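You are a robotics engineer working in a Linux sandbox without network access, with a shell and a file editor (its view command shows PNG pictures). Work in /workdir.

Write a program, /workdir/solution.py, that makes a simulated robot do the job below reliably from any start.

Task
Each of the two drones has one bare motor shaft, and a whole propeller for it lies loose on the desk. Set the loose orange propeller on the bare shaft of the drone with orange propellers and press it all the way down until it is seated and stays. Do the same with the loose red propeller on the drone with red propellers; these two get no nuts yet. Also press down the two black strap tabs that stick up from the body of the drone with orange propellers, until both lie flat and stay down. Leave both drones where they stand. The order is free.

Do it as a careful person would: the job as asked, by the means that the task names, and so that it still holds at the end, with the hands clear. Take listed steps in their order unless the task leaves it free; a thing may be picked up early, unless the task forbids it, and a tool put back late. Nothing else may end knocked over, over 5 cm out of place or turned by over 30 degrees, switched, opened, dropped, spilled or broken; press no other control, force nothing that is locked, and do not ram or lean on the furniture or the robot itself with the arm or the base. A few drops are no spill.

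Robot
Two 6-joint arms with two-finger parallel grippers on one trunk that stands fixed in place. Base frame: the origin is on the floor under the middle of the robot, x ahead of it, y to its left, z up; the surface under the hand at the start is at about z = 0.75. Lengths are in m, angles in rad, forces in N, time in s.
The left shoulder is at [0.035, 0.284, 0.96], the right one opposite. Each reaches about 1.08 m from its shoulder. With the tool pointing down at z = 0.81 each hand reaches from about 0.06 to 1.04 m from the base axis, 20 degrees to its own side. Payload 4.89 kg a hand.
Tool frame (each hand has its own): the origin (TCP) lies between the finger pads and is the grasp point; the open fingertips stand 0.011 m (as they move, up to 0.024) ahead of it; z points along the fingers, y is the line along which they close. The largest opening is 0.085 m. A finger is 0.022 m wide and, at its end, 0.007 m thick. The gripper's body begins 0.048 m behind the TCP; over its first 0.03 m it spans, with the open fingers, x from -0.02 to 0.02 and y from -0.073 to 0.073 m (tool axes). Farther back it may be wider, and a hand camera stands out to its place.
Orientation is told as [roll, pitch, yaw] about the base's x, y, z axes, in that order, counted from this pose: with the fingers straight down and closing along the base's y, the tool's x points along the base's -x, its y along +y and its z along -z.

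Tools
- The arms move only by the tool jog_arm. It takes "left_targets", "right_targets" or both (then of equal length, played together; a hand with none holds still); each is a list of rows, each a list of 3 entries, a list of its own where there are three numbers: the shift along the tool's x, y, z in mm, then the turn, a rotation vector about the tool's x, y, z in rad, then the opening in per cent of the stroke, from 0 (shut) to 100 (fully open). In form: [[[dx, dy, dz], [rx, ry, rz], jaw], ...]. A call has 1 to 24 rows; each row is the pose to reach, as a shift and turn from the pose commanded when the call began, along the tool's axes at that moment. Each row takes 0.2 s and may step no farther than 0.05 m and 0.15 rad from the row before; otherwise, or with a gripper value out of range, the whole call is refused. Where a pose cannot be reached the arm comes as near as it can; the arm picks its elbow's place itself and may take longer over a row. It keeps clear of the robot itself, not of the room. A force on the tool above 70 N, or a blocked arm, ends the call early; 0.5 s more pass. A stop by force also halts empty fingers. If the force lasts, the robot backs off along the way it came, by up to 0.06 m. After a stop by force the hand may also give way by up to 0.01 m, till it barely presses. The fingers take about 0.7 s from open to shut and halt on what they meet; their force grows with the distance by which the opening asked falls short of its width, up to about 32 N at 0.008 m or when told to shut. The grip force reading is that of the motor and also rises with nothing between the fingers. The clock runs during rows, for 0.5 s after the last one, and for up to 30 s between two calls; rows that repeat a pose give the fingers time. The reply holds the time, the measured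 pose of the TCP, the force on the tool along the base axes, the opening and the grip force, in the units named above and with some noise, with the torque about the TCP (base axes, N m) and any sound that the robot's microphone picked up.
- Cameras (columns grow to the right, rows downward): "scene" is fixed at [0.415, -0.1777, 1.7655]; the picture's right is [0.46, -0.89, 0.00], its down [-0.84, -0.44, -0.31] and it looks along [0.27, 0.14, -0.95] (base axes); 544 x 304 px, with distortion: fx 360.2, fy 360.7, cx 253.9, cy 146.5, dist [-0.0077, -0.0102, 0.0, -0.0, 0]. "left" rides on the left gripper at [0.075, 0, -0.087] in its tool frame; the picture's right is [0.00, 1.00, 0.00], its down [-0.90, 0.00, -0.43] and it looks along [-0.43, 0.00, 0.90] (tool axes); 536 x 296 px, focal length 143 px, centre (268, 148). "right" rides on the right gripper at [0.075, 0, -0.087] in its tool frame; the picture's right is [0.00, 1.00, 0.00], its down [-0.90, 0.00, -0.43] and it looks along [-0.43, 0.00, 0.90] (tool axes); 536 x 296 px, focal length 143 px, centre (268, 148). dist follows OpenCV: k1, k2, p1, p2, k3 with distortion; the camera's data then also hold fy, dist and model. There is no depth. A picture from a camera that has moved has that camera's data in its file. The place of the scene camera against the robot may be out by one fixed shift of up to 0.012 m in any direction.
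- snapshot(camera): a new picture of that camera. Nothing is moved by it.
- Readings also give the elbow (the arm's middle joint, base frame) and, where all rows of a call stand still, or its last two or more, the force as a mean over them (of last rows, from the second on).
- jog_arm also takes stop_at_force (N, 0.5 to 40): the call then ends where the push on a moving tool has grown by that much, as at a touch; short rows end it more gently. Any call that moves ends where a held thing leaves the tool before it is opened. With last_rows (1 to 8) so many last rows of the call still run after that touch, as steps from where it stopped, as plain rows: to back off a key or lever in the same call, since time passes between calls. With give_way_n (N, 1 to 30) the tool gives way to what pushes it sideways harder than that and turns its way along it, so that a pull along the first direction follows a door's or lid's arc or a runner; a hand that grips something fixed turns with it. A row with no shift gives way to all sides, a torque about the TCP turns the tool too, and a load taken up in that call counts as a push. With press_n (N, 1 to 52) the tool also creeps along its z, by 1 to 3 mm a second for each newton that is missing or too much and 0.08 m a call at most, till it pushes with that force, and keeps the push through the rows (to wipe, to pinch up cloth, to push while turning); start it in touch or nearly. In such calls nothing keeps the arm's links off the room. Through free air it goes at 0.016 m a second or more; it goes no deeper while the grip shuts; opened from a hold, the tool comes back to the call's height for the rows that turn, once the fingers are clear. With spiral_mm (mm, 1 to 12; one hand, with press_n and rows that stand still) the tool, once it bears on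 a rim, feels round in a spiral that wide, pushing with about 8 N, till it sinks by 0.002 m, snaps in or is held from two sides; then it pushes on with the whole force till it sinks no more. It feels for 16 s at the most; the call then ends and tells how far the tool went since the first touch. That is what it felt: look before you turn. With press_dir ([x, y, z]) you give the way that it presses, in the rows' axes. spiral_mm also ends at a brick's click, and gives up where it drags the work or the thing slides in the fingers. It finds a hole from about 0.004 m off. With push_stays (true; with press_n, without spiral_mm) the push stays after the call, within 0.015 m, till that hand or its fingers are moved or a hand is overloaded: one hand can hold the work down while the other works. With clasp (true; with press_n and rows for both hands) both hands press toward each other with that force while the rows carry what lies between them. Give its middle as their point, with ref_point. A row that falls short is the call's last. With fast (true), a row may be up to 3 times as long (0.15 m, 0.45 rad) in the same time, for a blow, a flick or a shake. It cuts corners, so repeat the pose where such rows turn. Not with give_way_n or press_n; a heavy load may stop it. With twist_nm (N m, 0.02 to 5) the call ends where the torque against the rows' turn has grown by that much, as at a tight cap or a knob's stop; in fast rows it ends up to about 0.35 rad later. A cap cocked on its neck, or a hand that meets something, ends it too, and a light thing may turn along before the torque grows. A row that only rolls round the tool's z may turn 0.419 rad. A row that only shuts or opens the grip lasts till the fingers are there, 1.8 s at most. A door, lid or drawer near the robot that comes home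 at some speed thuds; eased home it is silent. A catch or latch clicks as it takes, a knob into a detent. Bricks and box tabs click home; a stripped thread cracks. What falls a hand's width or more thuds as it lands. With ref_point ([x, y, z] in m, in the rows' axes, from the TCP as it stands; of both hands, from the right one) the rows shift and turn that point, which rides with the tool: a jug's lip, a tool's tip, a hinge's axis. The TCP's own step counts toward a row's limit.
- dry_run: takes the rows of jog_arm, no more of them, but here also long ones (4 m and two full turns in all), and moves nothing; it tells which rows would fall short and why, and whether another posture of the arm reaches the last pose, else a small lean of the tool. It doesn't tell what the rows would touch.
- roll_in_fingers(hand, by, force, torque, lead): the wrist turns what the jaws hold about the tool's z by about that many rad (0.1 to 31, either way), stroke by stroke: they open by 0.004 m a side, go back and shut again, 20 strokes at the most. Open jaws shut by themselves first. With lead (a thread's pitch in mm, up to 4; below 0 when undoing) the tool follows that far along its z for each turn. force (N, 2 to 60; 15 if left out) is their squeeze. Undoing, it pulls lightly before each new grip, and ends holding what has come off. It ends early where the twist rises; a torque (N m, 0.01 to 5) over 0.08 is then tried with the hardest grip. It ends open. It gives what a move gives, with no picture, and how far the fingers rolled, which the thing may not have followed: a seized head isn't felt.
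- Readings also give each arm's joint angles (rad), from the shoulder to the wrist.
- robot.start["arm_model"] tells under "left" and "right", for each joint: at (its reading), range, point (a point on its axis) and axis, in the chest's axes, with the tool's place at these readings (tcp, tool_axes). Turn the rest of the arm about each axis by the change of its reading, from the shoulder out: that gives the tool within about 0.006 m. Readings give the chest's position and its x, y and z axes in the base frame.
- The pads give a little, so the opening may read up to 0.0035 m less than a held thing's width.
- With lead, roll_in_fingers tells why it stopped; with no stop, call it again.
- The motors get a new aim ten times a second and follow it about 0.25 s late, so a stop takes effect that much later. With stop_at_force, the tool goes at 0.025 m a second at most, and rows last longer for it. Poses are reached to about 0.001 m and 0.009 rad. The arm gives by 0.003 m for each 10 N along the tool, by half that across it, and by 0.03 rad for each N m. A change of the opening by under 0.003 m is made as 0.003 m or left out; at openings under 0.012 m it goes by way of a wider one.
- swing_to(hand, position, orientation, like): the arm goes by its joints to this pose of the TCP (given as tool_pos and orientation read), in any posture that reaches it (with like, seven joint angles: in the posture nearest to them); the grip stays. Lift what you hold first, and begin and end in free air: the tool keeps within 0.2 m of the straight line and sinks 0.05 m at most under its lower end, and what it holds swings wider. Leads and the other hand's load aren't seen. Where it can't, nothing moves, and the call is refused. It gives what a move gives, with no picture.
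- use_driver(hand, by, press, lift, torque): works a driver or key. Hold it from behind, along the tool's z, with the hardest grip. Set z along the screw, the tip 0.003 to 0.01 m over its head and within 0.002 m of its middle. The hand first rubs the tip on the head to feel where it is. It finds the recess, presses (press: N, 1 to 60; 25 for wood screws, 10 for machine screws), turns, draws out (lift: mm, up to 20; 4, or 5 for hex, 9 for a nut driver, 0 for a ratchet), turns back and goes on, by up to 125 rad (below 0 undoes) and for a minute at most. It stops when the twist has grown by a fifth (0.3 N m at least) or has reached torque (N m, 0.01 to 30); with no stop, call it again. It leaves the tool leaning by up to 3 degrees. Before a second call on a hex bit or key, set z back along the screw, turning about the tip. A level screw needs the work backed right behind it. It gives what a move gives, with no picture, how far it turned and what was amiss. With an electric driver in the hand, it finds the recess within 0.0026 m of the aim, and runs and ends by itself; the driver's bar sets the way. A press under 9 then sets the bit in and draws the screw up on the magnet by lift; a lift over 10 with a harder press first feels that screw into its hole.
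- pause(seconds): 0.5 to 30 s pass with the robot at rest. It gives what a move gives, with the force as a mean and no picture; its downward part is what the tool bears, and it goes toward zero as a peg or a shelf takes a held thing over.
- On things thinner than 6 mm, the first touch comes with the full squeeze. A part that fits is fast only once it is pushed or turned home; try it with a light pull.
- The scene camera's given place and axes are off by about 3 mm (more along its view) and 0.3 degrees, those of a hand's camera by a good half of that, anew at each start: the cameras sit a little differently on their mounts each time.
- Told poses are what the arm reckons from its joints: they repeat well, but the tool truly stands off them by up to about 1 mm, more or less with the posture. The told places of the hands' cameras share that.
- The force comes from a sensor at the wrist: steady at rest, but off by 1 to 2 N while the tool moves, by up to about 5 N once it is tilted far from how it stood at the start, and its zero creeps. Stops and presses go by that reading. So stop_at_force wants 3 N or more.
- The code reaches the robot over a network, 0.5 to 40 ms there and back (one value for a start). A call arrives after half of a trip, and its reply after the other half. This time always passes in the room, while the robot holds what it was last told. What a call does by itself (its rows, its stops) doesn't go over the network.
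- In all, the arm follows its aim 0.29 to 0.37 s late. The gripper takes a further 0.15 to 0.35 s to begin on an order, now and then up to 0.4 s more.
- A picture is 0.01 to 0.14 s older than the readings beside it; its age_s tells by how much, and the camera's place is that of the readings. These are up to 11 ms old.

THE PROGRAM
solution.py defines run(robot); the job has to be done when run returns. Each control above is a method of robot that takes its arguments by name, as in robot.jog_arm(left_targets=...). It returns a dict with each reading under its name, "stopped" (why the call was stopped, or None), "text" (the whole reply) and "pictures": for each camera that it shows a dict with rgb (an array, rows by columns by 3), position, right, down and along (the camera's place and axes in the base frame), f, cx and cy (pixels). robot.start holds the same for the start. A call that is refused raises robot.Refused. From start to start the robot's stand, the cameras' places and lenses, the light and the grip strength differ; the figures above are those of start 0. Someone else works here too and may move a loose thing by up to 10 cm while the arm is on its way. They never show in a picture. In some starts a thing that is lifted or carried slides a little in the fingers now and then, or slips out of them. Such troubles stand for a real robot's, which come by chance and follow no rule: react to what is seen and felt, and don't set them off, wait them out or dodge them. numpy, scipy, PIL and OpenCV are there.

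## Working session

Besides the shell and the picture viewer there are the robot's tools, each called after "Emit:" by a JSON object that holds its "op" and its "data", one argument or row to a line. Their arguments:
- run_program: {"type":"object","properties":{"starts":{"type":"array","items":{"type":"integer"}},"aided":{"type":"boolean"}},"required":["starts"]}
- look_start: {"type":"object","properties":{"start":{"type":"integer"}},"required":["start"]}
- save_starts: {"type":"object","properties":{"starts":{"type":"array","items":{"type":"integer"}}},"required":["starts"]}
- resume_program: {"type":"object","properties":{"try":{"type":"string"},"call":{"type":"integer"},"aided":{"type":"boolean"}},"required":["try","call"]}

Start 0 reads:
clock: 0.0
left_tool_pos: [0.5664, 0.1916, 1.071]
left_orientation: [0.0, 0.001, 0.0]
left_force: [0.0, 0.0, 0.0]
left_ft_torque: [0.0, 0.0, 0.0]
left_grip_width: 0.0852
left_grip_force: 0.1
left_joint angles: [0.18, 0.126, 0.0, 1.62, 1.745, 1.571, 0.18]
left_elbow: [0.1111, 0.404, 1.3821]
right_tool_pos: [0.643, -0.4612, 1.0716]
right_orientation: [0.0, 0.0, -0.002]
right_force: [0.0, 0.0, 0.0]
right_ft_torque: [0.0, 0.0, 0.0]
right_grip_width: 0.0852
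right_grip_force: 0.1
right_joint angles: [-0.302, 0.194, 0.0, 1.539, 1.733, 1.571, -0.3]
right_elbow: [0.1399, -0.4379, 1.3771]
chest position: [0.0001, -0.0001, 0.96]
chest axes: [[1.0, -0.0002, 0.0], [0.0002, 1.0, 0.0], [0.0, 0.0, 1.0]]
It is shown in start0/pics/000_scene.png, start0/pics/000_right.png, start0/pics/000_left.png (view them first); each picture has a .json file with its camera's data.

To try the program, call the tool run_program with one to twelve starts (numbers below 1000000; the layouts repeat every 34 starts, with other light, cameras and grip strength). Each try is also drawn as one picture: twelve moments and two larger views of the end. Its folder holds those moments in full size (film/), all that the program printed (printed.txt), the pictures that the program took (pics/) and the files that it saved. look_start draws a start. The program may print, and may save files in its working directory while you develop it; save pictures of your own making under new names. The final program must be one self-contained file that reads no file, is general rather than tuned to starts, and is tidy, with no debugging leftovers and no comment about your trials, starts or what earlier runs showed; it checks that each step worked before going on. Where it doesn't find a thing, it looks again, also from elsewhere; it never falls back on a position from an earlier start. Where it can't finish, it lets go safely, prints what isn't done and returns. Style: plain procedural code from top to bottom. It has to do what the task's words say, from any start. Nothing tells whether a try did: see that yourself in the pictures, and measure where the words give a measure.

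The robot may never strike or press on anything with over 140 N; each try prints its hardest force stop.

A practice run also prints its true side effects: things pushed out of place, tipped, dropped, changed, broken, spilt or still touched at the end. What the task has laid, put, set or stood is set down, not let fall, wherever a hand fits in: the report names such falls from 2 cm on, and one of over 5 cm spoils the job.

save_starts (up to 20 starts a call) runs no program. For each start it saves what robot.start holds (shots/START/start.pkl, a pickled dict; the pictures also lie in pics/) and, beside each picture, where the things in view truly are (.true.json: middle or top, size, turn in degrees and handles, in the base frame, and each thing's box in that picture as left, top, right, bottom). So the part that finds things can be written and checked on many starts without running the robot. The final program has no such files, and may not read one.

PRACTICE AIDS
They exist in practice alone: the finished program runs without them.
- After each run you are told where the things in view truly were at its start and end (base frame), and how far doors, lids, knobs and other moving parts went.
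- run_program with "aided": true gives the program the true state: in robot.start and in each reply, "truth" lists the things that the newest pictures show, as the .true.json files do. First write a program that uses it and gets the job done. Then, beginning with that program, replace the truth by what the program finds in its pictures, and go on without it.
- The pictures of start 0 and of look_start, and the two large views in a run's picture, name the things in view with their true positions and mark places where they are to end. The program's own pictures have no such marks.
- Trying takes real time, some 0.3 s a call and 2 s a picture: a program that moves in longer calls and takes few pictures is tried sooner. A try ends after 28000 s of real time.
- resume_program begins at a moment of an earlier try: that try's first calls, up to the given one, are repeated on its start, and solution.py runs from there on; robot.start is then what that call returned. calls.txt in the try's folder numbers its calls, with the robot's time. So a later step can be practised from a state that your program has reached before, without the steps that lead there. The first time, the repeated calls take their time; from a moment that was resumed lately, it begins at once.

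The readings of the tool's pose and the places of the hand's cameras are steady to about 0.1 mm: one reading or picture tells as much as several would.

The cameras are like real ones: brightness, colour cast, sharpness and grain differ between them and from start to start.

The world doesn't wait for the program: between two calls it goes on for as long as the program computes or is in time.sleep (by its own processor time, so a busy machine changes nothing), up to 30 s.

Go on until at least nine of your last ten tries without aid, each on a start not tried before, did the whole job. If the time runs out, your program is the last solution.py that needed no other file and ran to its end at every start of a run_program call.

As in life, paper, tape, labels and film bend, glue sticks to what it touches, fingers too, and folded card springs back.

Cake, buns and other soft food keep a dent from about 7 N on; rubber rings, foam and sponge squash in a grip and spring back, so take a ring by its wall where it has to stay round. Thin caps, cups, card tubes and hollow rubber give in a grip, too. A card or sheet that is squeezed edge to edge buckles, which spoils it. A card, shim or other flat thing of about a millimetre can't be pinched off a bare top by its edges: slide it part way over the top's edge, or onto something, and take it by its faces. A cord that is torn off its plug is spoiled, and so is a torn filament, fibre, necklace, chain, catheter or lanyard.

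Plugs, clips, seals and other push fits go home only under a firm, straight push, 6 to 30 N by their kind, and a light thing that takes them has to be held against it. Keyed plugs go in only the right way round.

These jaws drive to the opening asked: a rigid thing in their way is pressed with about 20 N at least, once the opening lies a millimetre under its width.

```bash
cd /workdir; ls -laR . | head -50; cat start0/pics/*.json; nproc; free -g; python3 -c "import cv2, scipy, numpy; print(cv2.__version__, scipy.__version__, numpy.__version__)"; pip list 2>/dev/null
```

```text
.:
total 16
drwxr-xr-x  4 agent agent 4096 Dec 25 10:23 .
drwxr-xr-x 22 root  root  4096 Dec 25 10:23 ..
drwxr-xr-x  2 agent agent 4096 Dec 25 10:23 pics
drwxr-xr-x  3 agent agent 4096 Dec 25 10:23 start0

./pics:
total 8
drwxr-xr-x 2 agent agent 4096 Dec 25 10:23 .
drwxr-xr-x 4 agent agent 4096 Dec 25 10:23 ..

./start0:
total 12
drwxr-xr-x 3 agent agent 4096 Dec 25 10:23 .
drwxr-xr-x 4 agent agent 4096 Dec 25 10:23 ..
drwxr-xr-x 2 agent agent 4096 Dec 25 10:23 pics

./start0/pics:
total 808
drwxr-xr-x 2 agent agent   4096 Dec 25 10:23 .
drwxr-xr-x 3 agent agent   4096 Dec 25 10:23 ..
-rw-r--r-- 1 agent agent    195 Jan  1  1970 000_left.json
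-rw-r--r-- 1 agent agent 267496 Jan  1  1970 000_left.png
-rw-r--r-- 1 agent agent    196 Jan  1  1970 000_right.json
-rw-r--r-- 1 agent agent 233544 Jan  1  1970 000_right.png
-rw-r--r-- 1 agent agent    272 Jan  1  1970 000_scene.json
-rw-r--r-- 1 agent agent 295585 Jan  1  1970 000_scene.png
{"position": [0.4911, 0.1912, 1.1586], "right": [0.0003, 1.0, 0.0014], "down": [0.9026, -0.0008, 0.4303], "along": [0.4303, 0.0011, -0.9026], "f": 142.9, "cx": 268.0, "cy": 148.0, "age_s": 0.018}{"position": [0.5679, -0.4617, 1.1599], "right": [0.0015, 1.0, 0.0013], "down": [0.9024, -0.0019, 0.4309], "along": [0.4309, 0.0004, -0.9024], "f": 142.9, "cx": 268.0, "cy": 148.0, "age_s": 0.033}{"position": [0.415, -0.1777, 1.7655], "right": [0.4613, -0.8873, 0.0], "down": [-0.8437, -0.4386, -0.3095], "along": [0.2746, 0.1428, -0.9509], "f": 360.2, "cx": 253.9, "cy": 146.5, "fy": 360.7, "dist": [-0.0077, -0.0102, 0.0, -0.0, 0], "model": "radial", "age_s": 0.042}2
               total        used        free      shared  buff/cache   available
Mem:               3           0           3           0           0           3
Swap:              0           0           0
4.12.0 1.16.1 2.3.5
```

View /workdir/start0/pics/000_scene.png

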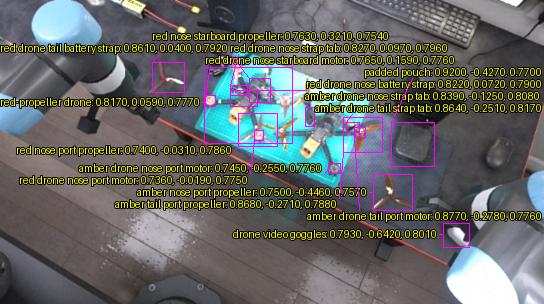

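View /workdir/start0/pics/000_right.png

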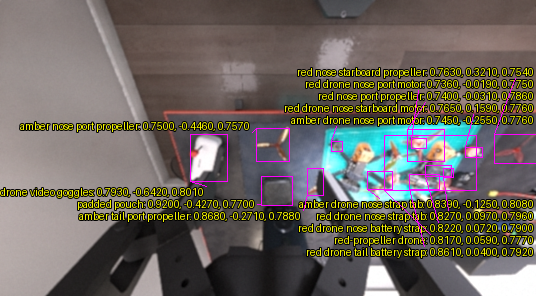

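View /workdir/start0/pics/000_left.png

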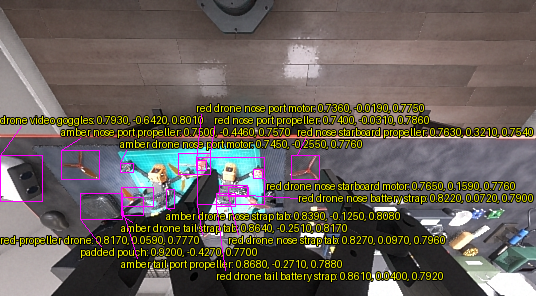

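Emit:
{"op": "save_starts", "data": {
  "starts": [0,1,2,3,4,5,6,7,8,9,10,11,12,13,14,15,16,17,18,19]
}}

```text
shots/0: start.pkl, pics/000_scene.true.json, pics/000_right.true.json, pics/000_left.true.json
shots/1: start.pkl, pics/000_scene.true.json, pics/000_right.true.json, pics/000_left.true.json
shots/2: start.pkl, pics/000_scene.true.json, pics/000_right.true.json, pics/000_left.true.json
shots/3: start.pkl, pics/000_scene.true.json, pics/000_right.true.json, pics/000_left.true.json
shots/4: start.pkl, pics/000_scene.true.json, pics/000_right.true.json, pics/000_left.true.json
shots/5: start.pkl, pics/000_scene.true.json, pics/000_right.true.json, pics/000_left.true.json
shots/6: start.pkl, pics/000_scene.true.json, pics/000_right.true.json, pics/000_left.true.json
shots/7: start.pkl, pics/000_scene.true.json, pics/000_right.true.json, pics/000_left.true.json
shots/8: start.pkl, pics/000_scene.true.json, pics/000_right.true.json, pics/000_left.true.json
shots/9: start.pkl, pics/000_scene.true.json, pics/000_right.true.json, pics/000_left.true.json
shots/10: start.pkl, pics/000_scene.true.json, pics/000_right.true.json, pics/000_left.true.json
shots/11: start.pkl, pics/000_scene.true.json, pics/000_right.true.json, pics/000_left.true.json
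shots/12: start.pkl, pics/000_scene.true.json, pics/000_right.true.json, pics/000_left.true.json
shots/13: start.pkl, pics/000_scene.true.json, pics/000_right.true.json, pics/000_left.true.json
shots/14: start.pkl, pics/000_scene.true.json, pics/000_right.true.json, pics/000_left.true.json
shots/15: start.pkl, pics/000_scene.true.json, pics/000_right.true.json, pics/000_left.true.json
shots/16: start.pkl, pics/000_scene.true.json, pics/000_right.true.json, pics/000_left.true.json
shots/17: start.pkl, pics/000_scene.true.json, pics/000_right.true.json, pics/000_left.true.json
shots/18: start.pkl, pics/000_scene.true.json, pics/000_right.true.json, pics/000_left.true.json
shots/19: start.pkl, pics/000_scene.true.json, pics/000_right.true.json, pics/000_left.true.json
```

```bash
cd /workdir; ls -R shots/0; cat shots/0/pics/000_scene.true.json; echo; python3 -c "
import pickle
s=pickle.load(open('shots/0/start.pkl','rb'))
for k,v in s.items():
    if k=='pictures':
        for c,p in v.items():
            print(c,{a:(b.shape if hasattr(b,'shape') and a=='rgb' else b) for a,b in p.items()})
    else: print(k,repr(v))
"
```

```text
shots/0:
pics
start.pkl

shots/0/pics:
000_left.json
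000_left.png
000_left.true.json
000_right.json
000_right.png
000_right.true.json
000_scene.json
000_scene.png
000_scene.true.json
{"time_s": 0.0, "things": [{"name": "amber drone nose port motor", "centre": [0.745, -0.255, 0.776], "moves": "turns", "axis": [0.0, 0.0, 1.0], "pivot": [0.745, -0.255, 0.755], "now": -0.0, "shut_open": [0.0, 360.0], "box": [328, 163, 340, 173]}, {"name": "red drone nose starboard motor", "centre": [0.765, 0.159, 0.776], "moves": "turns", "axis": [0.0, 0.0, 1.0], "pivot": [0.765, 0.159, 0.755], "now": 0.0, "shut_open": [0.0, 360.0], "box": [205, 95, 215, 106]}, {"name": "amber drone nose strap tab", "centre": [0.839, -0.125, 0.808], "handles": [[0.841, -0.114, 0.845]], "moves": "turns", "axis": [-0.99, 0.16, 0.0], "pivot": [0.837, -0.142, 0.785], "now": 70.0, "shut_open": [0.0, 70.0], "box": [305, 107, 314, 126]}, {"name": "amber drone tail strap tab", "centre": [0.864, -0.251, 0.817], "handles": [[0.864, -0.255, 0.849]], "moves": "turns", "axis": [0.99, -0.16, 0.0], "pivot": [0.866, -0.24, 0.79], "now": 70.0, "shut_open": [0.0, 70.0], "box": [346, 122, 359, 132]}, {"name": "amber nose port propeller", "centre": [0.75, -0.446, 0.757], "size": [0.097, 0.112, 0.008], "yaw": -90.0, "tilt": 0, "foot_top_z": [0.753, 0.761], "box": [373, 174, 412, 210]}, {"name": "drone video goggles", "centre": [0.793, -0.642, 0.801], "size": [0.16, 0.079, 0.102], "yaw": -20.0, "tilt": 0, "foot_top_z": [0.75, 0.852], "box": [443, 223, 469, 247]}, {"name": "red drone nose strap tab", "centre": [0.827, 0.097, 0.796], "handles": [[0.821, 0.065, 0.811]], "moves": "turns", "axis": [-0.99, 0.16, 0.0], "pivot": [0.83, 0.12, 0.776], "now": -0.0, "shut_open": [0.0, 70.0], "box": [230, 85, 247, 95]}, {"name": "red nose port propeller", "centre": [0.74, -0.031, 0.786], "size":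 [0.105, 0.111, 0.008], "yaw": -89.0, "tilt": 0, "foot_top_z": [0.782, 0.79], "box": [238, 113, 277, 146]}, {"name": "red drone nose battery strap", "centre": [0.822, 0.072, 0.79], "moves": "slides", "axis": [0.99, -0.16, 0.0], "now": -0.0, "shut_open": [-0.003, 0.003], "box": [230, 90, 257, 106]}, {"name": "red drone nose port motor", "centre": [0.736, -0.019, 0.775], "moves": "turns", "axis": [0.0, 0.0, 1.0], "pivot": [0.736, -0.019, 0.755], "now": 0.3, "shut_open": [0.0, 360.0], "box": [254, 130, 263, 140]}, {"name": "red nose starboard propeller", "centre": [0.763, 0.321, 0.754], "size": [0.107, 0.109, 0.008], "yaw": -90.0, "tilt": 0, "foot_top_z": [0.75, 0.758], "box": [152, 62, 184, 92]}, {"name": "red-propeller drone", "centre": [0.817, 0.059, 0.777], "size": [0.219, 0.175, 0.044], "yaw": -99.0, "tilt": 0, "foot_top_z": [0.755, 0.799], "box": [204, 67, 292, 143]}, {"name": "padded pouch", "centre": [0.92, -0.427, 0.77], "corners": [[0.975, -0.462, 0.77], [0.964, -0.38, 0.764], [0.868, -0.387, 0.775], [0.876, -0.475, 0.765]], "top_z": 0.787, "box": [391, 122, 434, 166]}, {"name": "amber tail port propeller", "centre": [0.868, -0.271, 0.788], "size": [0.109, 0.107, 0.008], "yaw": -90.0, "tilt": 0, "foot_top_z": [0.784, 0.792], "box": [343, 117, 382, 152]}, {"name": "amber drone tail port motor", "centre": [0.877, -0.278, 0.776], "moves": "turns", "axis": [0.0, 0.0, 1.0], "pivot": [0.877, -0.278, 0.755], "now": -0.0, "shut_open": [0.0, 360.0], "box": [354, 127, 365, 137]}, {"name": "red drone tail battery strap", "centre": [0.861, 0.04, 0.792], "moves": "slides", "axis": [0.99, -0.16, 0.0], "now": -0.0, "shut_open": [-0.003, 0.003], "box": [249, 78, 270, 102]}]}
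stopped None
text 'clock: 0.0\nleft_tool_pos: [0.5664, 0.1916, 1.071]\nleft_orientation: [0.0, 0.001, 0.0]\nleft_force: [0.0, 0.0, 0.0]\nleft_ft_torque: [0.0, 0.0, 0.0]\nleft_grip_width: 0.0852\nleft_grip_force: 0.1\nleft_joint angles: [0.18, 0.126, 0.0, 1.62, 1.745, 1.571, 0.18]\nleft_elbow: [0.1111, 0.404, 1.3821]\nright_tool_pos: [0.643, -0.4612, 1.0716]\nright_orientation: [0.0, 0.0, -0.002]\nright_force: [0.0, 0.0, 0.0]\nright_ft_torque: [0.0, 0.0, 0.0]\nright_grip_width: 0.0852\nright_grip_force: 0.1\nright_joint angles: [-0.302, 0.194, 0.0, 1.539, 1.733, 1.571, -0.3]\nright_elbow: [0.1399, -0.4379, 1.3771]\nchest position: [0.0001, -0.0001, 0.96]\nchest axes: [[1.0, -0.0002, 0.0], [0.0002, 1.0, 0.0], [0.0, 0.0, 1.0]]'
clock 0.0
left_tool_pos [0.5664, 0.1916, 1.071]
left_orientation [0.0, 0.001, 0.0]
left_force [0.0, 0.0, 0.0]
left_ft_torque [0.0, 0.0, 0.0]
left_grip_width 0.0852
left_grip_force 0.1
left_joint angles [0.18, 0.126, 0.0, 1.62, 1.745, 1.571, 0.18]
left_elbow [0.1111, 0.404, 1.3821]
right_tool_pos [0.643, -0.4612, 1.0716]
right_orientation [0.0, 0.0, -0.002]
right_force [0.0, 0.0, 0.0]
right_ft_torque [0.0, 0.0, 0.0]
right_grip_width 0.0852
right_grip_force 0.1
right_joint angles [-0.302, 0.194, 0.0, 1.539, 1.733, 1.571, -0.3]
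right_elbow [0.1399, -0.4379, 1.3771]
chest position [0.0001, -0.0001, 0.96]
chest axes [[1.0, -0.0002, 0.0], [0.0002, 1.0, 0.0], [0.0, 0.0, 1.0]]
scene {'position': array([ 0.415 , -0.1777,  1.7655]), 'right': array([ 0.4613, -0.8873,  0.    ]), 'down': array([-0.8437, -0.4386, -0.3095]), 'along': array([ 0.2746,  0.1428, -0.9509]), 'f': 360.2, 'cx': 253.9, 'cy': 146.5, 'fy': 360.7, 'dist': array([-0.0077, -0.0102,  0.    , -0.    ,  0.    ]), 'model': 'radial', 'age_s': 0.042, 'rgb': (304, 544, 3)}
right {'position': array([ 0.5679, -0.4617,  1.1599]), 'right': array([0.0015, 1.    , 0.0013]), 'down': array([ 0.9024, -0.0019,  0.4309]), 'along': array([ 4.309e-01,  4.000e-04, -9.024e-01]), 'f': 142.9, 'cx': 268.0, 'cy': 148.0, 'age_s': 0.033, 'rgb': (296, 536, 3)}
left {'position': array([0.4911, 0.1912, 1.1586]), 'right': array([3.0e-04, 1.0e+00, 1.4e-03]), 'down': array([ 9.026e-01, -8.000e-04,  4.303e-01]), 'along': array([ 0.4303,  0.0011, -0.9026]), 'f': 142.9, 'cx': 268.0, 'cy': 148.0, 'age_s': 0.018, 'rgb': (296, 536, 3)}
arm_model {'left': {'at': [0.18012, 0.12584, 0.0, 1.62036, 1.74585, 1.57115, 0.17977], 'range': [[-2.96706, 2.96706], [-1.65806, 1.95477], [0.0, 0.0], [0.03491, 2.86234], [-1.15192, 4.76475], [-2.96706, 2.96706], [-3.05433, 3.05433]], 'point': [[0.06, 0.42, 0.0], [0.0353, 0.2842, 0.0], [0.0353, 0.2842, 0.0], [0.1112, 0.4036, 0.4216], [0.491, 0.3344, 0.3532], [0.4682, 0.2095, 0.3532], [0.5665, 0.1916, 0.2532]], 'axis': [[0.0, 0.0, -1.0], [0.1791, 0.9838, 0.0], [0.0, 0.0, 0.0], [0.1791, 0.9838, 0.0], [-0.1791, -0.9838, 0.0], [0.9838, -0.1791, -0.0004], [0.0003, -0.0005, 1.0]], 'slides': [False, False, False, False, False, False, False], 'tcp': [0.5665, 0.1917, 0.1111], 'tool_axes': [[-1.0, 0.0004, 0.0003], [0.0004, 1.0, 0.0005], [-0.0003, 0.0005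, -1.0]]}, 'right': {'at': [-0.30177, 0.19426, 0.0, 1.53886, 1.73311, 1.57027, -0.3002], 'range': [[-2.96706, 2.96706], [-1.65806, 1.95477], [0.0, 0.0], [0.03491, 2.86234], [-1.15192, 4.76475], [-2.96706, 2.96706], [-3.05433, 3.05433]], 'point': [[0.06, -0.42, 0.0], [0.101, -0.2882, 0.0], [0.101, -0.2882, 0.0], [0.1404, -0.4377, 0.417], [0.5098, -0.5527, 0.3536], [0.5475, -0.4314, 0.3536], [0.643, -0.461, 0.2536]], 'axis': [[0.0, 0.0, 1.0], [0.2972, 0.9548, 0.0], [0.0, 0.0, 0.0], [0.2972, 0.9548, 0.0], [-0.2972, -0.9548, 0.0], [-0.9548, 0.2972, 0.0], [0.0002, 0.0006, -1.0]], 'slides': [False, False, False, False, False, False, False], 'tcp': [0.643, -0.461, 0.1116], 'tool_axes': [[-1.0, 0.0016, -0.0002], [0.0016, 1.0, 0.0006], [0.0002, 0.0006, -1.0]]}}
```

Emit:
{"op": "save_starts", "data": {
  "starts": [20,21,22,23,24,25,26,27,28,29,30,31,32,33]
}}

```text
shots/20: start.pkl, pics/000_scene.true.json, pics/000_right.true.json, pics/000_left.true.json
shots/21: start.pkl, pics/000_scene.true.json, pics/000_right.true.json, pics/000_left.true.json
shots/22: start.pkl, pics/000_scene.true.json, pics/000_right.true.json, pics/000_left.true.json
shots/23: start.pkl, pics/000_scene.true.json, pics/000_right.true.json, pics/000_left.true.json
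shots/24: start.pkl, pics/000_scene.true.json, pics/000_right.true.json, pics/000_left.true.json
shots/25: start.pkl, pics/000_scene.true.json, pics/000_right.true.json, pics/000_left.true.json
shots/26: start.pkl, pics/000_scene.true.json, pics/000_right.true.json, pics/000_left.true.json
shots/27: start.pkl, pics/000_scene.true.json, pics/000_right.true.json, pics/000_left.true.json
shots/28: start.pkl, pics/000_scene.true.json, pics/000_right.true.json, pics/000_left.true.json
shots/29: start.pkl, pics/000_scene.true.json, pics/000_right.true.json, pics/000_left.true.json
shots/30: start.pkl, pics/000_scene.true.json, pics/000_right.true.json, pics/000_left.true.json
shots/31: start.pkl, pics/000_scene.true.json, pics/000_right.true.json, pics/000_left.true.json
shots/32: start.pkl, pics/000_scene.true.json, pics/000_right.true.json, pics/000_left.true.json
shots/33: start.pkl, pics/000_scene.true.json, pics/000_right.true.json, pics/000_left.true.json
```

```bash
cd /workdir; mkdir -p view; cat > mont.py <<'E'
import cv2,sys,numpy as np
def mont(files,out,cols=2,scale=1.0,labels=None):
    ims=[]
    for i,f in enumerate(files):
        im=cv2.imread(f) if isinstance(f,str) else f
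        im=cv2.resize(im,None,fx=scale,fy=scale,interpolation=cv2.INTER_CUBIC)
        if labels is not None: cv2.putText(im,str(labels[i]),(5,18),0,0.6,(0,255,255),2)
        ims.append(im)
    h=max(i.shape[0] for i in ims);w=max(i.shape[1] for i in ims)
    rows=(len(ims)+cols-1)//cols
    M=np.zeros((rows*h,cols*w,3),np.uint8)
    for i,im in enumerate(ims):
        M[i//cols*h:i//cols*h+im.shape[0],i%cols*w:i%cols*w+im.shape[1]]=im
    cv2.imwrite(out,M)
if __name__=='__main__':
    mont(sys.argv[4:],sys.argv[1],int(sys.argv[2]),float(sys.argv[3]),labels=[f.split('/')[-1] for f in sys.argv[4:]])
E
python3 -c "
from mont import *
mont(['shots/0/pics/000_scene.png'],'view/a.png',1,3)
mont([f'shots/{i}/pics/000_scene.png' for i in range(1,13)],'view/b.png',3,1.15,labels=range(1,13))
"
```

```text
(no output)
```

View /workdir/view/a.png

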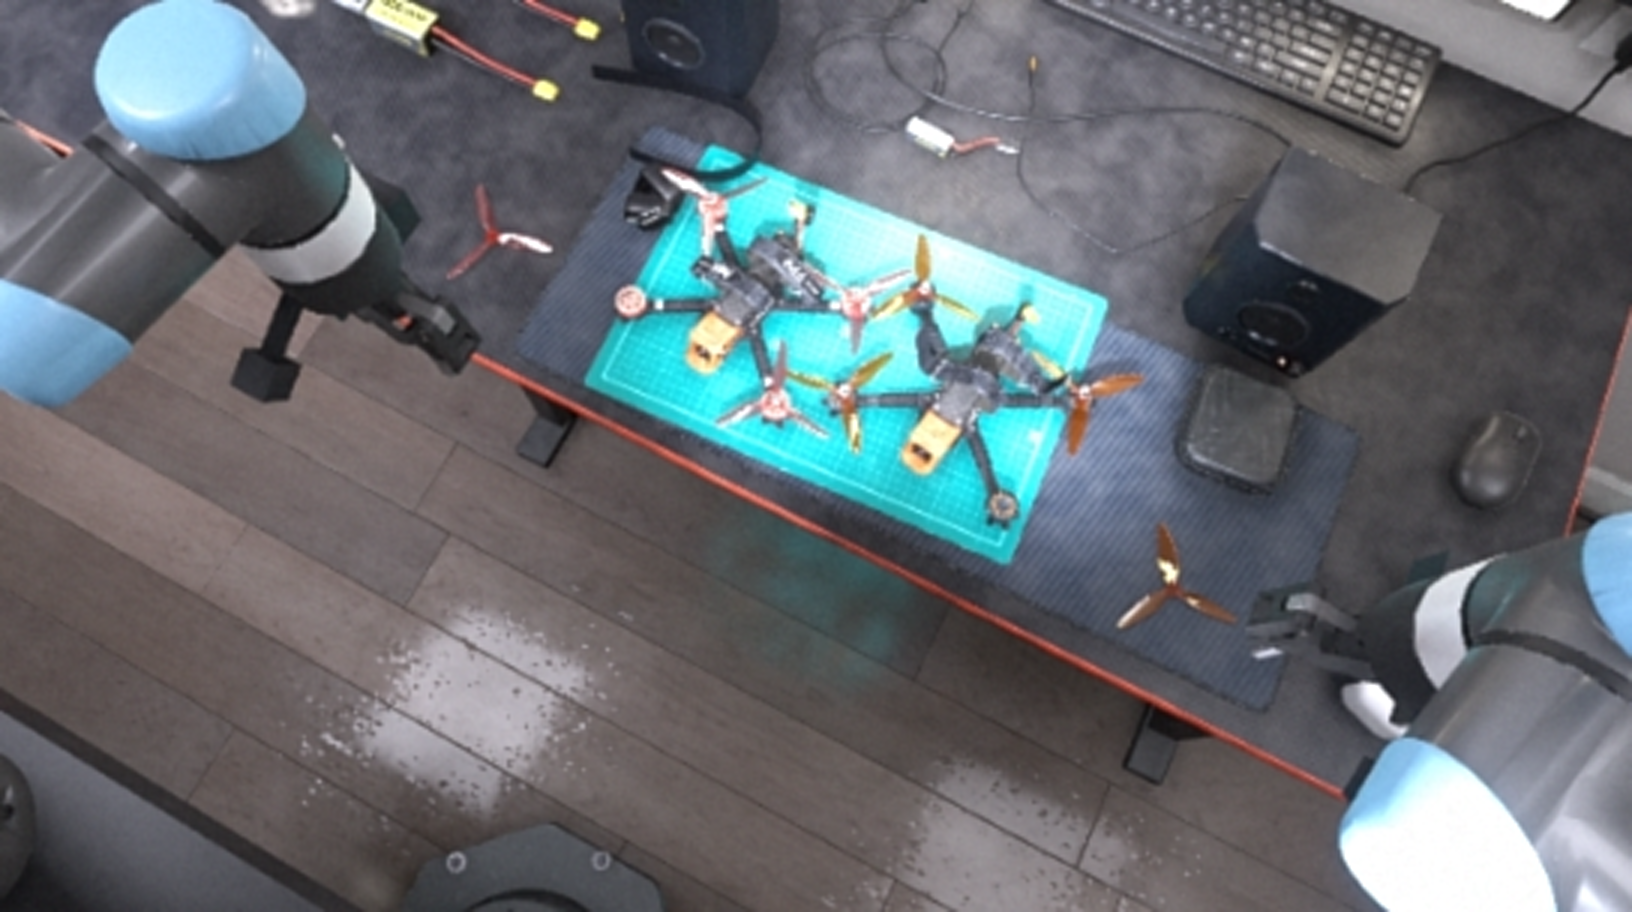

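View /workdir/view/b.png

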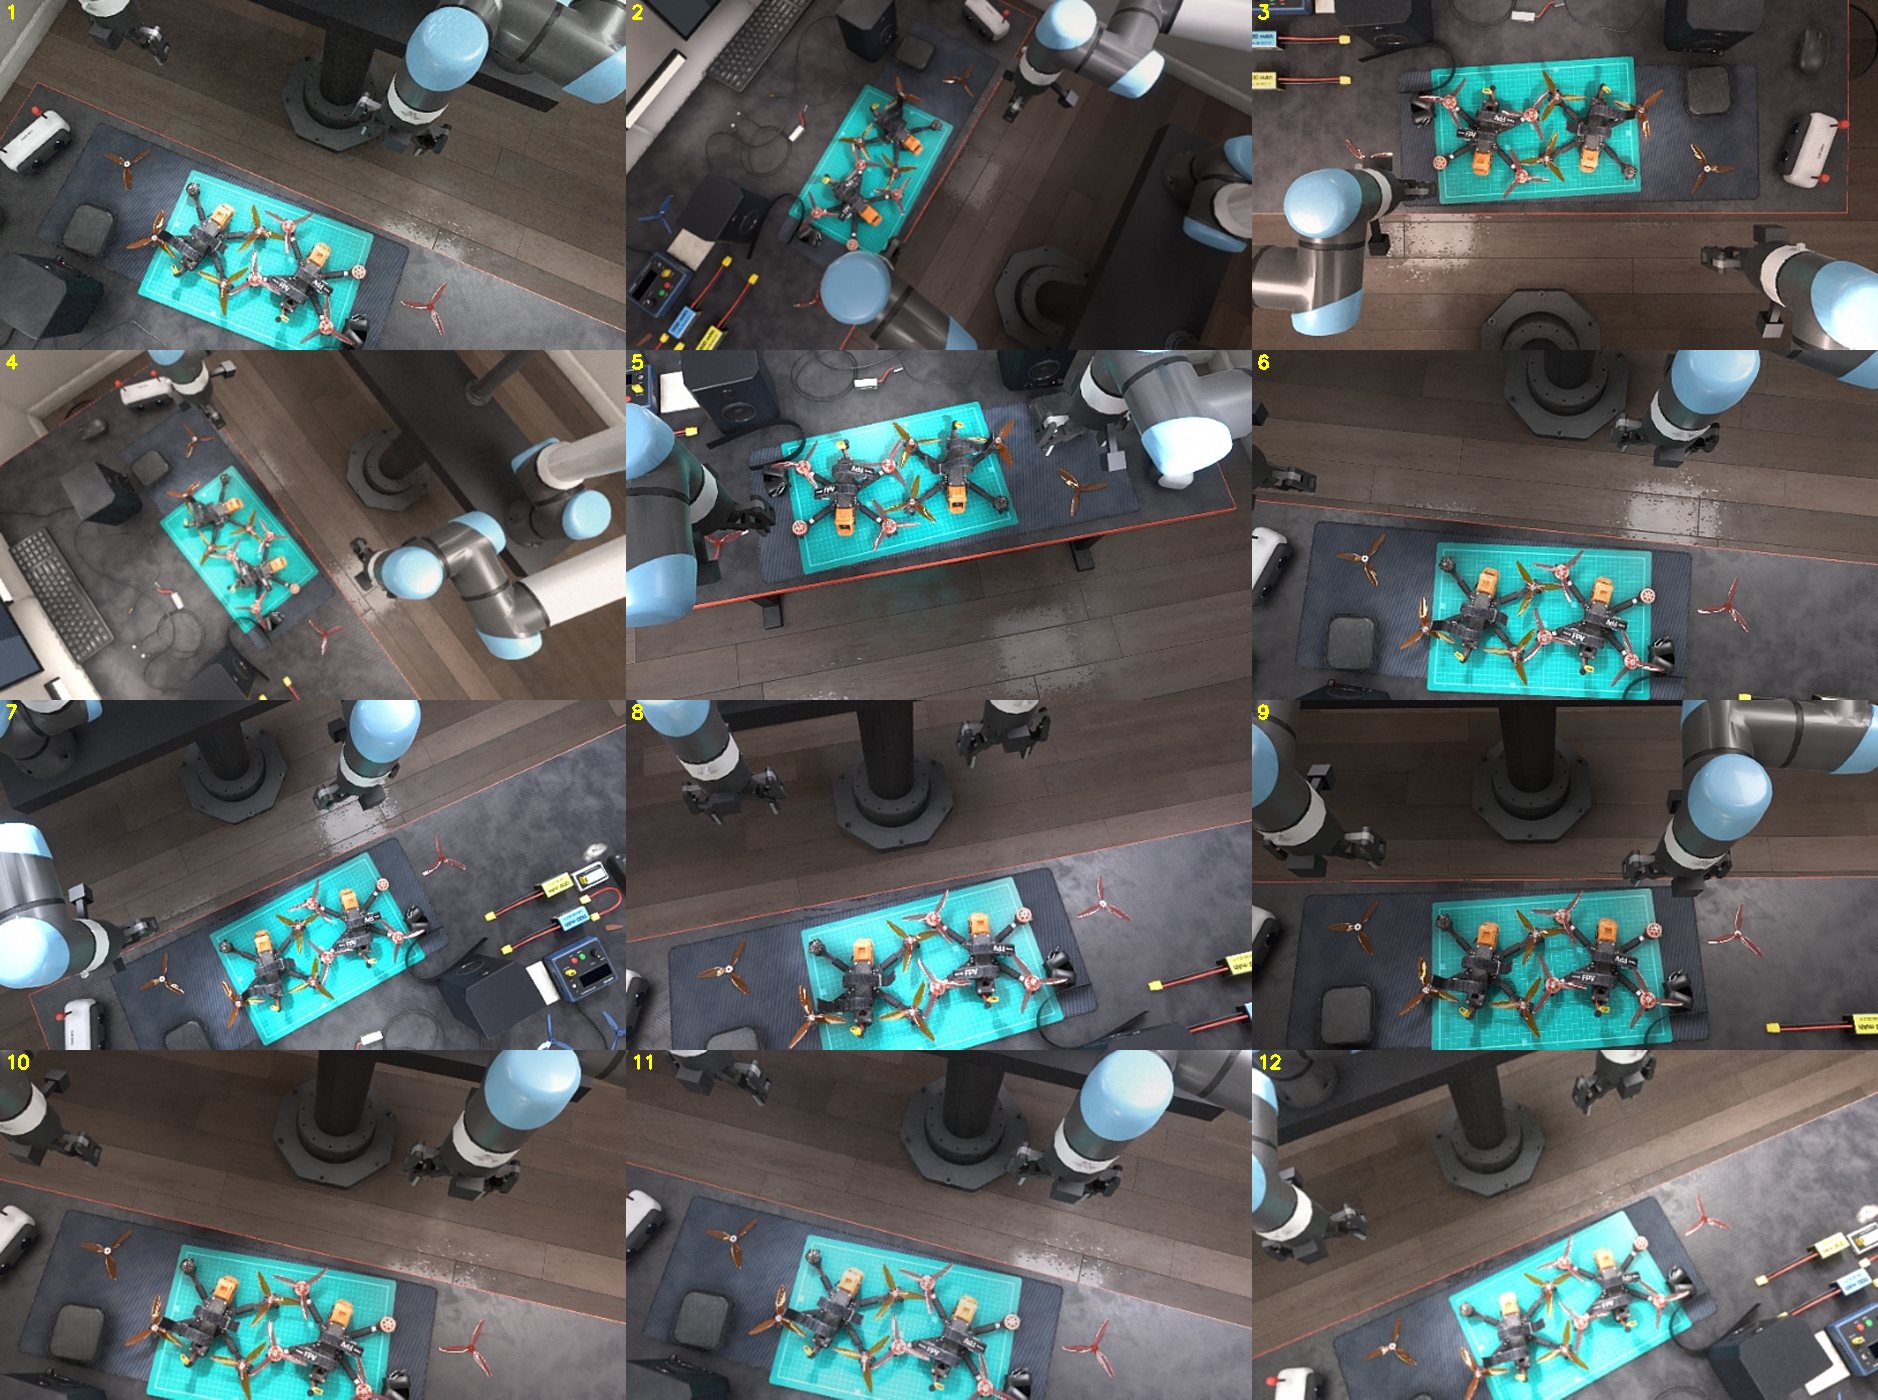

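```bash
cd /workdir; cat > truth.py <<'E'
import json,glob,pickle,numpy as np
def truth(i):
    d={}
    for c in ('scene','left','right'):
        for t in json.load(open(f'shots/{i}/pics/000_{c}.true.json'))['things']:
            d.setdefault(t['name'],t)
    return d
def start(i): return pickle.load(open(f'shots/{i}/start.pkl','rb'))
E
python3 -c "
from truth import *
import collections
cnt=collections.Counter()
for i in range(34):
    cnt.update(truth(i).keys())
for k,v in cnt.most_common(): print(v,k)
for i in range(34):
    d=truth(i); s=start(i)
    def g(n,extra=()):
        t=d.get(n)
        return (t['centre'],)+tuple(t.get(e) for e in extra) if t else None
    print(i,'A',g('amber nose port propeller',['yaw']),g('amber drone nose port motor'),'R',g('red nose starboard propeller',['yaw']),g('red drone nose starboard motor'),g('red-propeller drone',['yaw']),g('amber-propeller drone',['yaw']))
for i in range(34):
    s=start(i); print(i,s['left_tool_pos'],s['left_orientation'],s['right_tool_pos'],s['right_orientation'],s['pictures']['left']['f'],s['pictures']['right']['f'],s['pictures']['left']['rgb'].shape,s['pictures']['scene']['position'],s['pictures']['scene']['f'])
"
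```

```text
34 amber drone nose port motor
34 red drone nose starboard motor
34 amber drone nose strap tab
34 amber drone tail strap tab
33 red drone nose strap tab
33 red nose port propeller
33 red drone nose battery strap
32 red drone nose port motor
30 amber nose port propeller
28 red-propeller drone
22 amber tail port propeller
19 red drone tail battery strap
18 red drone tail strap tab
17 amber drone nose battery strap
15 red nose starboard propeller
15 amber drone tail port motor
14 amber nose starboard propeller
12 amber-propeller drone
11 padded pouch
11 red tail starboard propeller
10 tied strap bundle
10 red drone tail starboard motor
10 amber drone tail battery strap
8 drone video goggles
7 amber drone nose starboard motor
5 red drone power socket
4 amber drone power socket
3 propeller nut
2 amber drone power wires
2 red drone power wires
2 desk pad
1 green craft mat
1 red tail port propeller
0 A ([0.75, -0.446, 0.757], -90.0) ([0.745, -0.255, 0.776],) R ([0.763, 0.321, 0.754], -90.0) ([0.765, 0.159, 0.776],) ([0.817, 0.059, 0.777], -99.0) None
1 A ([0.7, -0.346, 0.757], -90.0) ([0.695, -0.155, 0.776],) R None ([0.715, 0.259, 0.776],) ([0.767, 0.159, 0.777], -99.0) None
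2 A ([0.75, -0.396, 0.757], -90.0) ([0.745, -0.205, 0.776],) R ([0.763, 0.371, 0.754], -90.0) ([0.765, 0.209, 0.776],) ([0.817, 0.109, 0.777], -99.0) ([0.825, -0.126, 0.777], -99.0)
3 A None ([0.695, -0.205, 0.776],) R ([0.713, 0.371, 0.754], -90.0) ([0.715, 0.209, 0.776],) ([0.767, 0.109, 0.777], -99.0) None
4 A ([0.75, -0.446, 0.757], -90.0) ([0.745, -0.255, 0.776],) R ([0.763, 0.321, 0.754], -90.0) ([0.765, 0.159, 0.776],) None ([0.825, -0.176, 0.777], -99.0)
5 A ([0.7, -0.346, 0.757], -90.0) ([0.695, -0.155, 0.776],) R ([0.713, 0.421, 0.754], -90.0) ([0.715, 0.259, 0.776],) None ([0.775, -0.076, 0.777], -99.0)
6 A ([0.75, -0.396, 0.757], -90.0) ([0.745, -0.205, 0.776],) R None ([0.765, 0.209, 0.776],) ([0.817, 0.109, 0.777], -99.0) None
7 A ([0.7, -0.396, 0.757], -90.0) ([0.695, -0.205, 0.776],) R None ([0.715, 0.209, 0.776],) ([0.767, 0.109, 0.777], -99.0) ([0.775, -0.126, 0.777], -99.0)
8 A ([0.75, -0.446, 0.757], -90.0) ([0.745, -0.255, 0.776],) R None ([0.765, 0.159, 0.776],) ([0.817, 0.059, 0.777], -99.0) ([0.825, -0.176, 0.777], -99.0)
9 A None ([0.695, -0.155, 0.776],) R None ([0.715, 0.259, 0.776],) ([0.767, 0.159, 0.777], -99.0) None
10 A ([0.75, -0.396, 0.757], -90.0) ([0.745, -0.205, 0.776],) R None ([0.765, 0.209, 0.776],) None ([0.825, -0.126, 0.777], -99.0)
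11 A ([0.7, -0.396, 0.757], -90.0) ([0.695, -0.205, 0.776],) R ([0.713, 0.371, 0.754], -90.0) ([0.715, 0.209, 0.776],) ([0.767, 0.109, 0.777], -99.0) None
12 A ([0.75, -0.446, 0.757], -90.0) ([0.745, -0.255, 0.776],) R None ([0.765, 0.159, 0.776],) ([0.817, 0.059, 0.777], -99.0) ([0.825, -0.176, 0.777], -99.0)
13 A ([0.7, -0.346, 0.757], -90.0) ([0.695, -0.155, 0.776],) R None ([0.715, 0.259, 0.776],) ([0.767, 0.159, 0.777], -99.0) None
14 A None ([0.745, -0.205, 0.776],) R ([0.763, 0.371, 0.754], -90.0) ([0.765, 0.209, 0.776],) ([0.817, 0.109, 0.777], -99.0) None
15 A ([0.7, -0.396, 0.757], -90.0) ([0.695, -0.205, 0.776],) R ([0.713, 0.371, 0.754], -90.0) ([0.715, 0.209, 0.776],) ([0.767, 0.109, 0.777], -99.0) None
16 A ([0.75, -0.446, 0.757], -90.0) ([0.745, -0.255, 0.776],) R ([0.763, 0.321, 0.754], -90.0) ([0.765, 0.159, 0.776],) ([0.817, 0.059, 0.777], -99.0) None
17 A ([0.7, -0.346, 0.757], -90.0) ([0.695, -0.155, 0.776],) R None ([0.715, 0.259, 0.776],) ([0.767, 0.159, 0.777], -99.0) ([0.775, -0.076, 0.777], -99.0)
18 A ([0.75, -0.396, 0.757], -90.0) ([0.745, -0.205, 0.776],) R ([0.763, 0.371, 0.754], -90.0) ([0.765, 0.209, 0.776],) ([0.817, 0.109, 0.777], -99.0) None
19 A ([0.7, -0.396, 0.757], -90.0) ([0.695, -0.205, 0.776],) R None ([0.715, 0.209, 0.776],) None ([0.775, -0.126, 0.777], -99.0)
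20 A ([0.7, -0.346, 0.757], -90.0) ([0.695, -0.155, 0.776],) R ([0.713, 0.421, 0.754], -90.0) ([0.715, 0.259, 0.776],) ([0.767, 0.159, 0.777], -99.0) None
21 A ([0.75, -0.396, 0.757], -90.0) ([0.745, -0.205, 0.776],) R ([0.763, 0.371, 0.754], -90.0) ([0.765, 0.209, 0.776],) ([0.817, 0.109, 0.777], -99.0) None
22 A ([0.7, -0.396, 0.757], -90.0) ([0.695, -0.205, 0.776],) R None ([0.715, 0.209, 0.776],) ([0.767, 0.109, 0.777], -99.0) None
23 A ([0.75, -0.396, 0.757], -90.0) ([0.745, -0.205, 0.776],) R None ([0.765, 0.209, 0.776],) ([0.817, 0.109, 0.777], -99.0) None
24 A ([0.7, -0.396, 0.757], -90.0) ([0.695, -0.205, 0.776],) R None ([0.715, 0.209, 0.776],) ([0.767, 0.109, 0.777], -99.0) ([0.775, -0.126, 0.777], -99.0)
25 A ([0.75, -0.396, 0.757], -90.0) ([0.745, -0.205, 0.776],) R ([0.763, 0.371, 0.754], -90.0) ([0.765, 0.209, 0.776],) ([0.817, 0.109, 0.777], -99.0) None
26 A ([0.7, -0.396, 0.757], -90.0) ([0.695, -0.205, 0.776],) R None ([0.715, 0.209, 0.776],) None ([0.775, -0.126, 0.777], -99.0)
27 A ([0.75, -0.396, 0.757], -90.0) ([0.745, -0.205, 0.776],) R None ([0.765, 0.209, 0.776],) ([0.817, 0.109, 0.777], -99.0) None
28 A ([0.7, -0.396, 0.757], -90.0) ([0.695, -0.205, 0.776],) R ([0.713, 0.371, 0.754], -90.0) ([0.715, 0.209, 0.776],) ([0.767, 0.109, 0.777], -99.0) None
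29 A ([0.75, -0.396, 0.757], -90.0) ([0.745, -0.205, 0.776],) R None ([0.765, 0.209, 0.776],) ([0.817, 0.109, 0.777], -99.0) None
30 A None ([0.695, -0.205, 0.776],) R None ([0.715, 0.209, 0.776],) ([0.767, 0.109, 0.777], -99.0) None
31 A ([0.75, -0.396, 0.757], -90.0) ([0.745, -0.205, 0.776],) R ([0.763, 0.371, 0.754], -90.0) ([0.765, 0.209, 0.776],) ([0.817, 0.109, 0.777], -99.0) None
32 A ([0.7, -0.396, 0.757], -90.0) ([0.695, -0.205, 0.776],) R None ([0.715, 0.209, 0.776],) None ([0.775, -0.126, 0.777], -99.0)
33 A ([0.7, -0.396, 0.757], -90.0) ([0.695, -0.205, 0.776],) R None ([0.715, 0.209, 0.776],) ([0.767, 0.109, 0.777], -99.0) None
0 [0.5664, 0.1916, 1.071] [0.0, 0.001, 0.0] [0.643, -0.4612, 1.0716] [0.0, 0.0, -0.002] 142.9 142.9 (296, 536, 3) [ 0.415  -0.1777  1.7655] 360.2
1 [0.5249, 0.1976, 1.0765] [0.0, 0.0, 0.0] [0.5331, -0.2835, 1.0441] [0.0, 0.0, 0.0] 142.9 142.9 (296, 536, 3) [0.8126 0.1458 1.7704] 388.9
2 [0.6407, 0.2093, 1.0746] [0.0, 0.0, 0.0] [0.5793, -0.2634, 1.0196] [0.001, 0.0, 0.0] 142.9 142.9 (296, 536, 3) [0.5912 0.1465 1.7813] 314.8
3 [0.6717, 0.232, 0.9812] [0.0, 0.002, 0.0] [0.5766, -0.3269, 1.06] [0.0, 0.0, 0.0] 142.9 142.9 (296, 536, 3) [ 0.72   -0.0292  1.7927] 401.0
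4 [0.5809, 0.1984, 1.0314] [0.002, 0.0, -0.003] [0.6696, -0.3392, 1.0283] [0.0, 0.0, 0.0] 142.9 142.9 (296, 536, 3) [0.7072 0.0673 1.7978] 280.1
5 [0.624, 0.3068, 1.0557] [0.0, -0.002, 0.0] [0.6893, -0.2328, 1.0226] [0.0, -0.002, 0.002] 142.9 142.9 (296, 536, 3) [0.3683 0.0825 1.7516] 435.9
6 [0.5422, 0.1439, 1.0676] [0.002, -0.002, 0.001] [0.6547, -0.429, 1.0404] [-0.002, 0.0, 0.0] 142.9 142.9 (296, 536, 3) [ 7.7370e-01 -1.5000e-03  1.8145e+00] 435.9
7 [0.5373, 0.161, 1.0661] [0.0, -0.002, 0.002] [0.609, -0.3137, 1.0508] [0.002, -0.002, 0.0] 142.9 142.9 (296, 536, 3) [ 0.691  -0.0296  1.795 ] 356.4
8 [0.5456, 0.1272, 1.0196] [-0.002, 0.0, 0.0] [0.5549, -0.3059, 1.0008] [0.0, 0.0, 0.0] 142.9 142.9 (296, 536, 3) [ 1.0043 -0.1146  1.7395] 435.9
9 [0.6824, 0.2313, 1.012] [0.0, 0.0, 0.0] [0.6662, -0.2482, 1.0596] [0.0, 0.0, 0.0] 142.9 142.9 (296, 536, 3) [0.9155 0.0476 1.7471] 432.9
10 [0.5839, 0.2078, 1.0839] [-0.002, 0.0, -0.002] [0.644, -0.3973, 1.0049] [0.0, 0.0, 0.0] 142.9 142.9 (296, 536, 3) [0.8824 0.0528 1.7816] 435.9
11 [0.5314, 0.1783, 1.0628] [0.0, 0.0, 0.0] [0.5099, -0.3356, 1.0624] [0.0, 0.0, 0.0] 142.9 142.9 (296, 536, 3) [0.8123 0.0571 1.7782] 435.9
12 [0.5405, 0.1487, 1.0435] [0.0, 0.0, 0.0] [0.5946, -0.3937, 1.0276] [-0.001, 0.0, 0.0] 142.9 142.9 (296, 536, 3) [ 0.908  -0.1456  1.7674] 389.0
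13 [0.532, 0.1758, 0.9912] [0.0, 0.0, 0.0] [0.5995, -0.3188, 1.0873] [0.0, 0.002, 0.0] 142.9 142.9 (296, 536, 3) [0.9329 0.0801 1.7427] 435.9
14 [0.7135, 0.2652, 0.9839] [0.0, 0.0, 0.0] [0.5069, -0.3245, 1.0713] [0.002, 0.0, 0.0] 142.9 142.9 (296, 536, 3) [0.7384 0.0575 1.7943] 268.4
15 [0.5869, 0.2506, 1.0127] [0.0, -0.002, -0.003] [0.6997, -0.3837, 1.0182] [-0.001, -0.002, 0.0] 142.9 142.9 (296, 536, 3) [ 0.9313 -0.0297  2.1123] 435.9
16 [0.6688, 0.2007, 1.0172] [-0.002, 0.0, 0.002] [0.6373, -0.372, 1.0252] [-0.003, -0.001, 0.0] 142.9 142.9 (296, 536, 3) [0.6119 0.0589 1.796 ] 315.6
17 [0.6016, 0.2585, 1.0361] [0.0, -0.002, 0.0] [0.6231, -0.28, 1.0017] [0.0, 0.0, 0.0] 142.9 142.9 (296, 536, 3) [0.5273 0.1513 1.7818] 384.4
18 [0.6525, 0.2781, 1.0412] [0.0, 0.0, 0.0] [0.5552, -0.3126, 1.0255] [0.002, 0.0, -0.002] 142.9 142.9 (296, 536, 3) [0.6871 0.1033 1.7922] 269.1
19 [0.5336, 0.1715, 1.0348] [0.0, 0.0, 0.0] [0.6347, -0.2737, 1.0182] [0.0, 0.0, 0.0] 142.9 142.9 (296, 536, 3) [0.6455 0.2001 1.7768] 266.6
20 [0.5893, 0.2666, 0.9864] [-0.002, -0.002, -0.002] [0.678, -0.3372, 1.0225] [0.0, 0.0, 0.0] 142.9 142.9 (296, 536, 3) [ 0.833  -0.0162  1.7679] 435.9
21 [0.5234, 0.2002, 0.9946] [0.0, 0.0, 0.0] [0.627, -0.3906, 0.9878] [0.0, 0.0, -0.004] 142.9 142.9 (296, 536, 3) [ 0.7887 -0.0512  1.7939] 374.9
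22 [0.661, 0.1492, 0.999] [0.0, 0.0, 0.0] [0.6544, -0.3178, 0.9857] [0.0, 0.0, 0.0] 142.9 142.9 (296, 536, 3) [0.736  0.3237 1.7333] 288.3
23 [0.673, 0.1967, 1.0073] [0.0, 0.002, 0.0] [0.6055, -0.2781, 0.9961] [0.0, 0.0, 0.0] 142.9 142.9 (296, 536, 3) [0.7492 0.1024 1.7899] 242.6
24 [0.5287, 0.1859, 1.0794] [0.0, 0.0, 0.0] [0.6276, -0.2994, 1.0761] [0.0, 0.0, 0.0] 142.9 142.9 (296, 536, 3) [0.8992 0.0333 1.7563] 435.9
25 [0.6963, 0.2969, 1.0235] [0.0, 0.0, 0.0] [0.5736, -0.3346, 1.062] [-0.004, 0.002, -0.002] 142.9 142.9 (296, 536, 3) [0.4106 0.0819 1.7496] 367.7
26 [0.5397, 0.1518, 1.0545] [0.0, 0.0, 0.0] [0.628, -0.272, 1.0121] [0.0, 0.0, 0.0] 142.9 142.9 (296, 536, 3) [0.8942 0.1247 1.7504] 435.9
27 [0.5291, 0.187, 1.0598] [0.002, -0.002, 0.0] [0.6268, -0.4134, 1.0349] [0.0, 0.0, 0.0] 142.9 142.9 (296, 536, 3) [ 0.9608 -0.1329  1.7586] 408.3
28 [0.6187, 0.2218, 1.0221] [0.0, 0.0, 0.0] [0.5416, -0.2575, 1.0049] [0.0, 0.0, 0.0] 142.9 142.9 (296, 536, 3) [0.5793 0.0748 1.7937] 435.9
29 [0.6268, 0.1732, 1.0342] [0.0, 0.0, 0.0] [0.6425, -0.3025, 1.0474] [0.0, 0.0, 0.0] 142.9 142.9 (296, 536, 3) [ 0.8688 -0.1604  1.7602] 354.9
30 [0.6698, 0.2089, 1.0521] [0.001, 0.0, 0.0] [0.543, -0.2394, 1.0397] [0.0, -0.002, 0.002] 142.9 142.9 (296, 536, 3) [ 1.067  -0.2158  2.0458] 435.9
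31 [0.6914, 0.2381, 0.9999] [0.0, 0.0, 0.0] [0.5902, -0.2543, 0.9833] [0.0, 0.001, 0.0] 142.9 142.9 (296, 536, 3) [0.6211 0.1319 1.7863] 273.4
32 [0.5139, 0.2234, 1.0782] [0.0, 0.0, 0.0] [0.5844, -0.3052, 1.0413] [0.0, 0.0, 0.0] 142.9 142.9 (296, 536, 3) [ 0.9304 -0.1521  1.7295] 378.9
33 [0.543, 0.138, 1.0426] [0.0, 0.0, 0.002] [0.6044, -0.2792, 1.0638] [0.0, 0.0, 0.0] 142.9 142.9 (296, 536, 3) [ 0.8241 -0.0815  1.7719] 377.2
```

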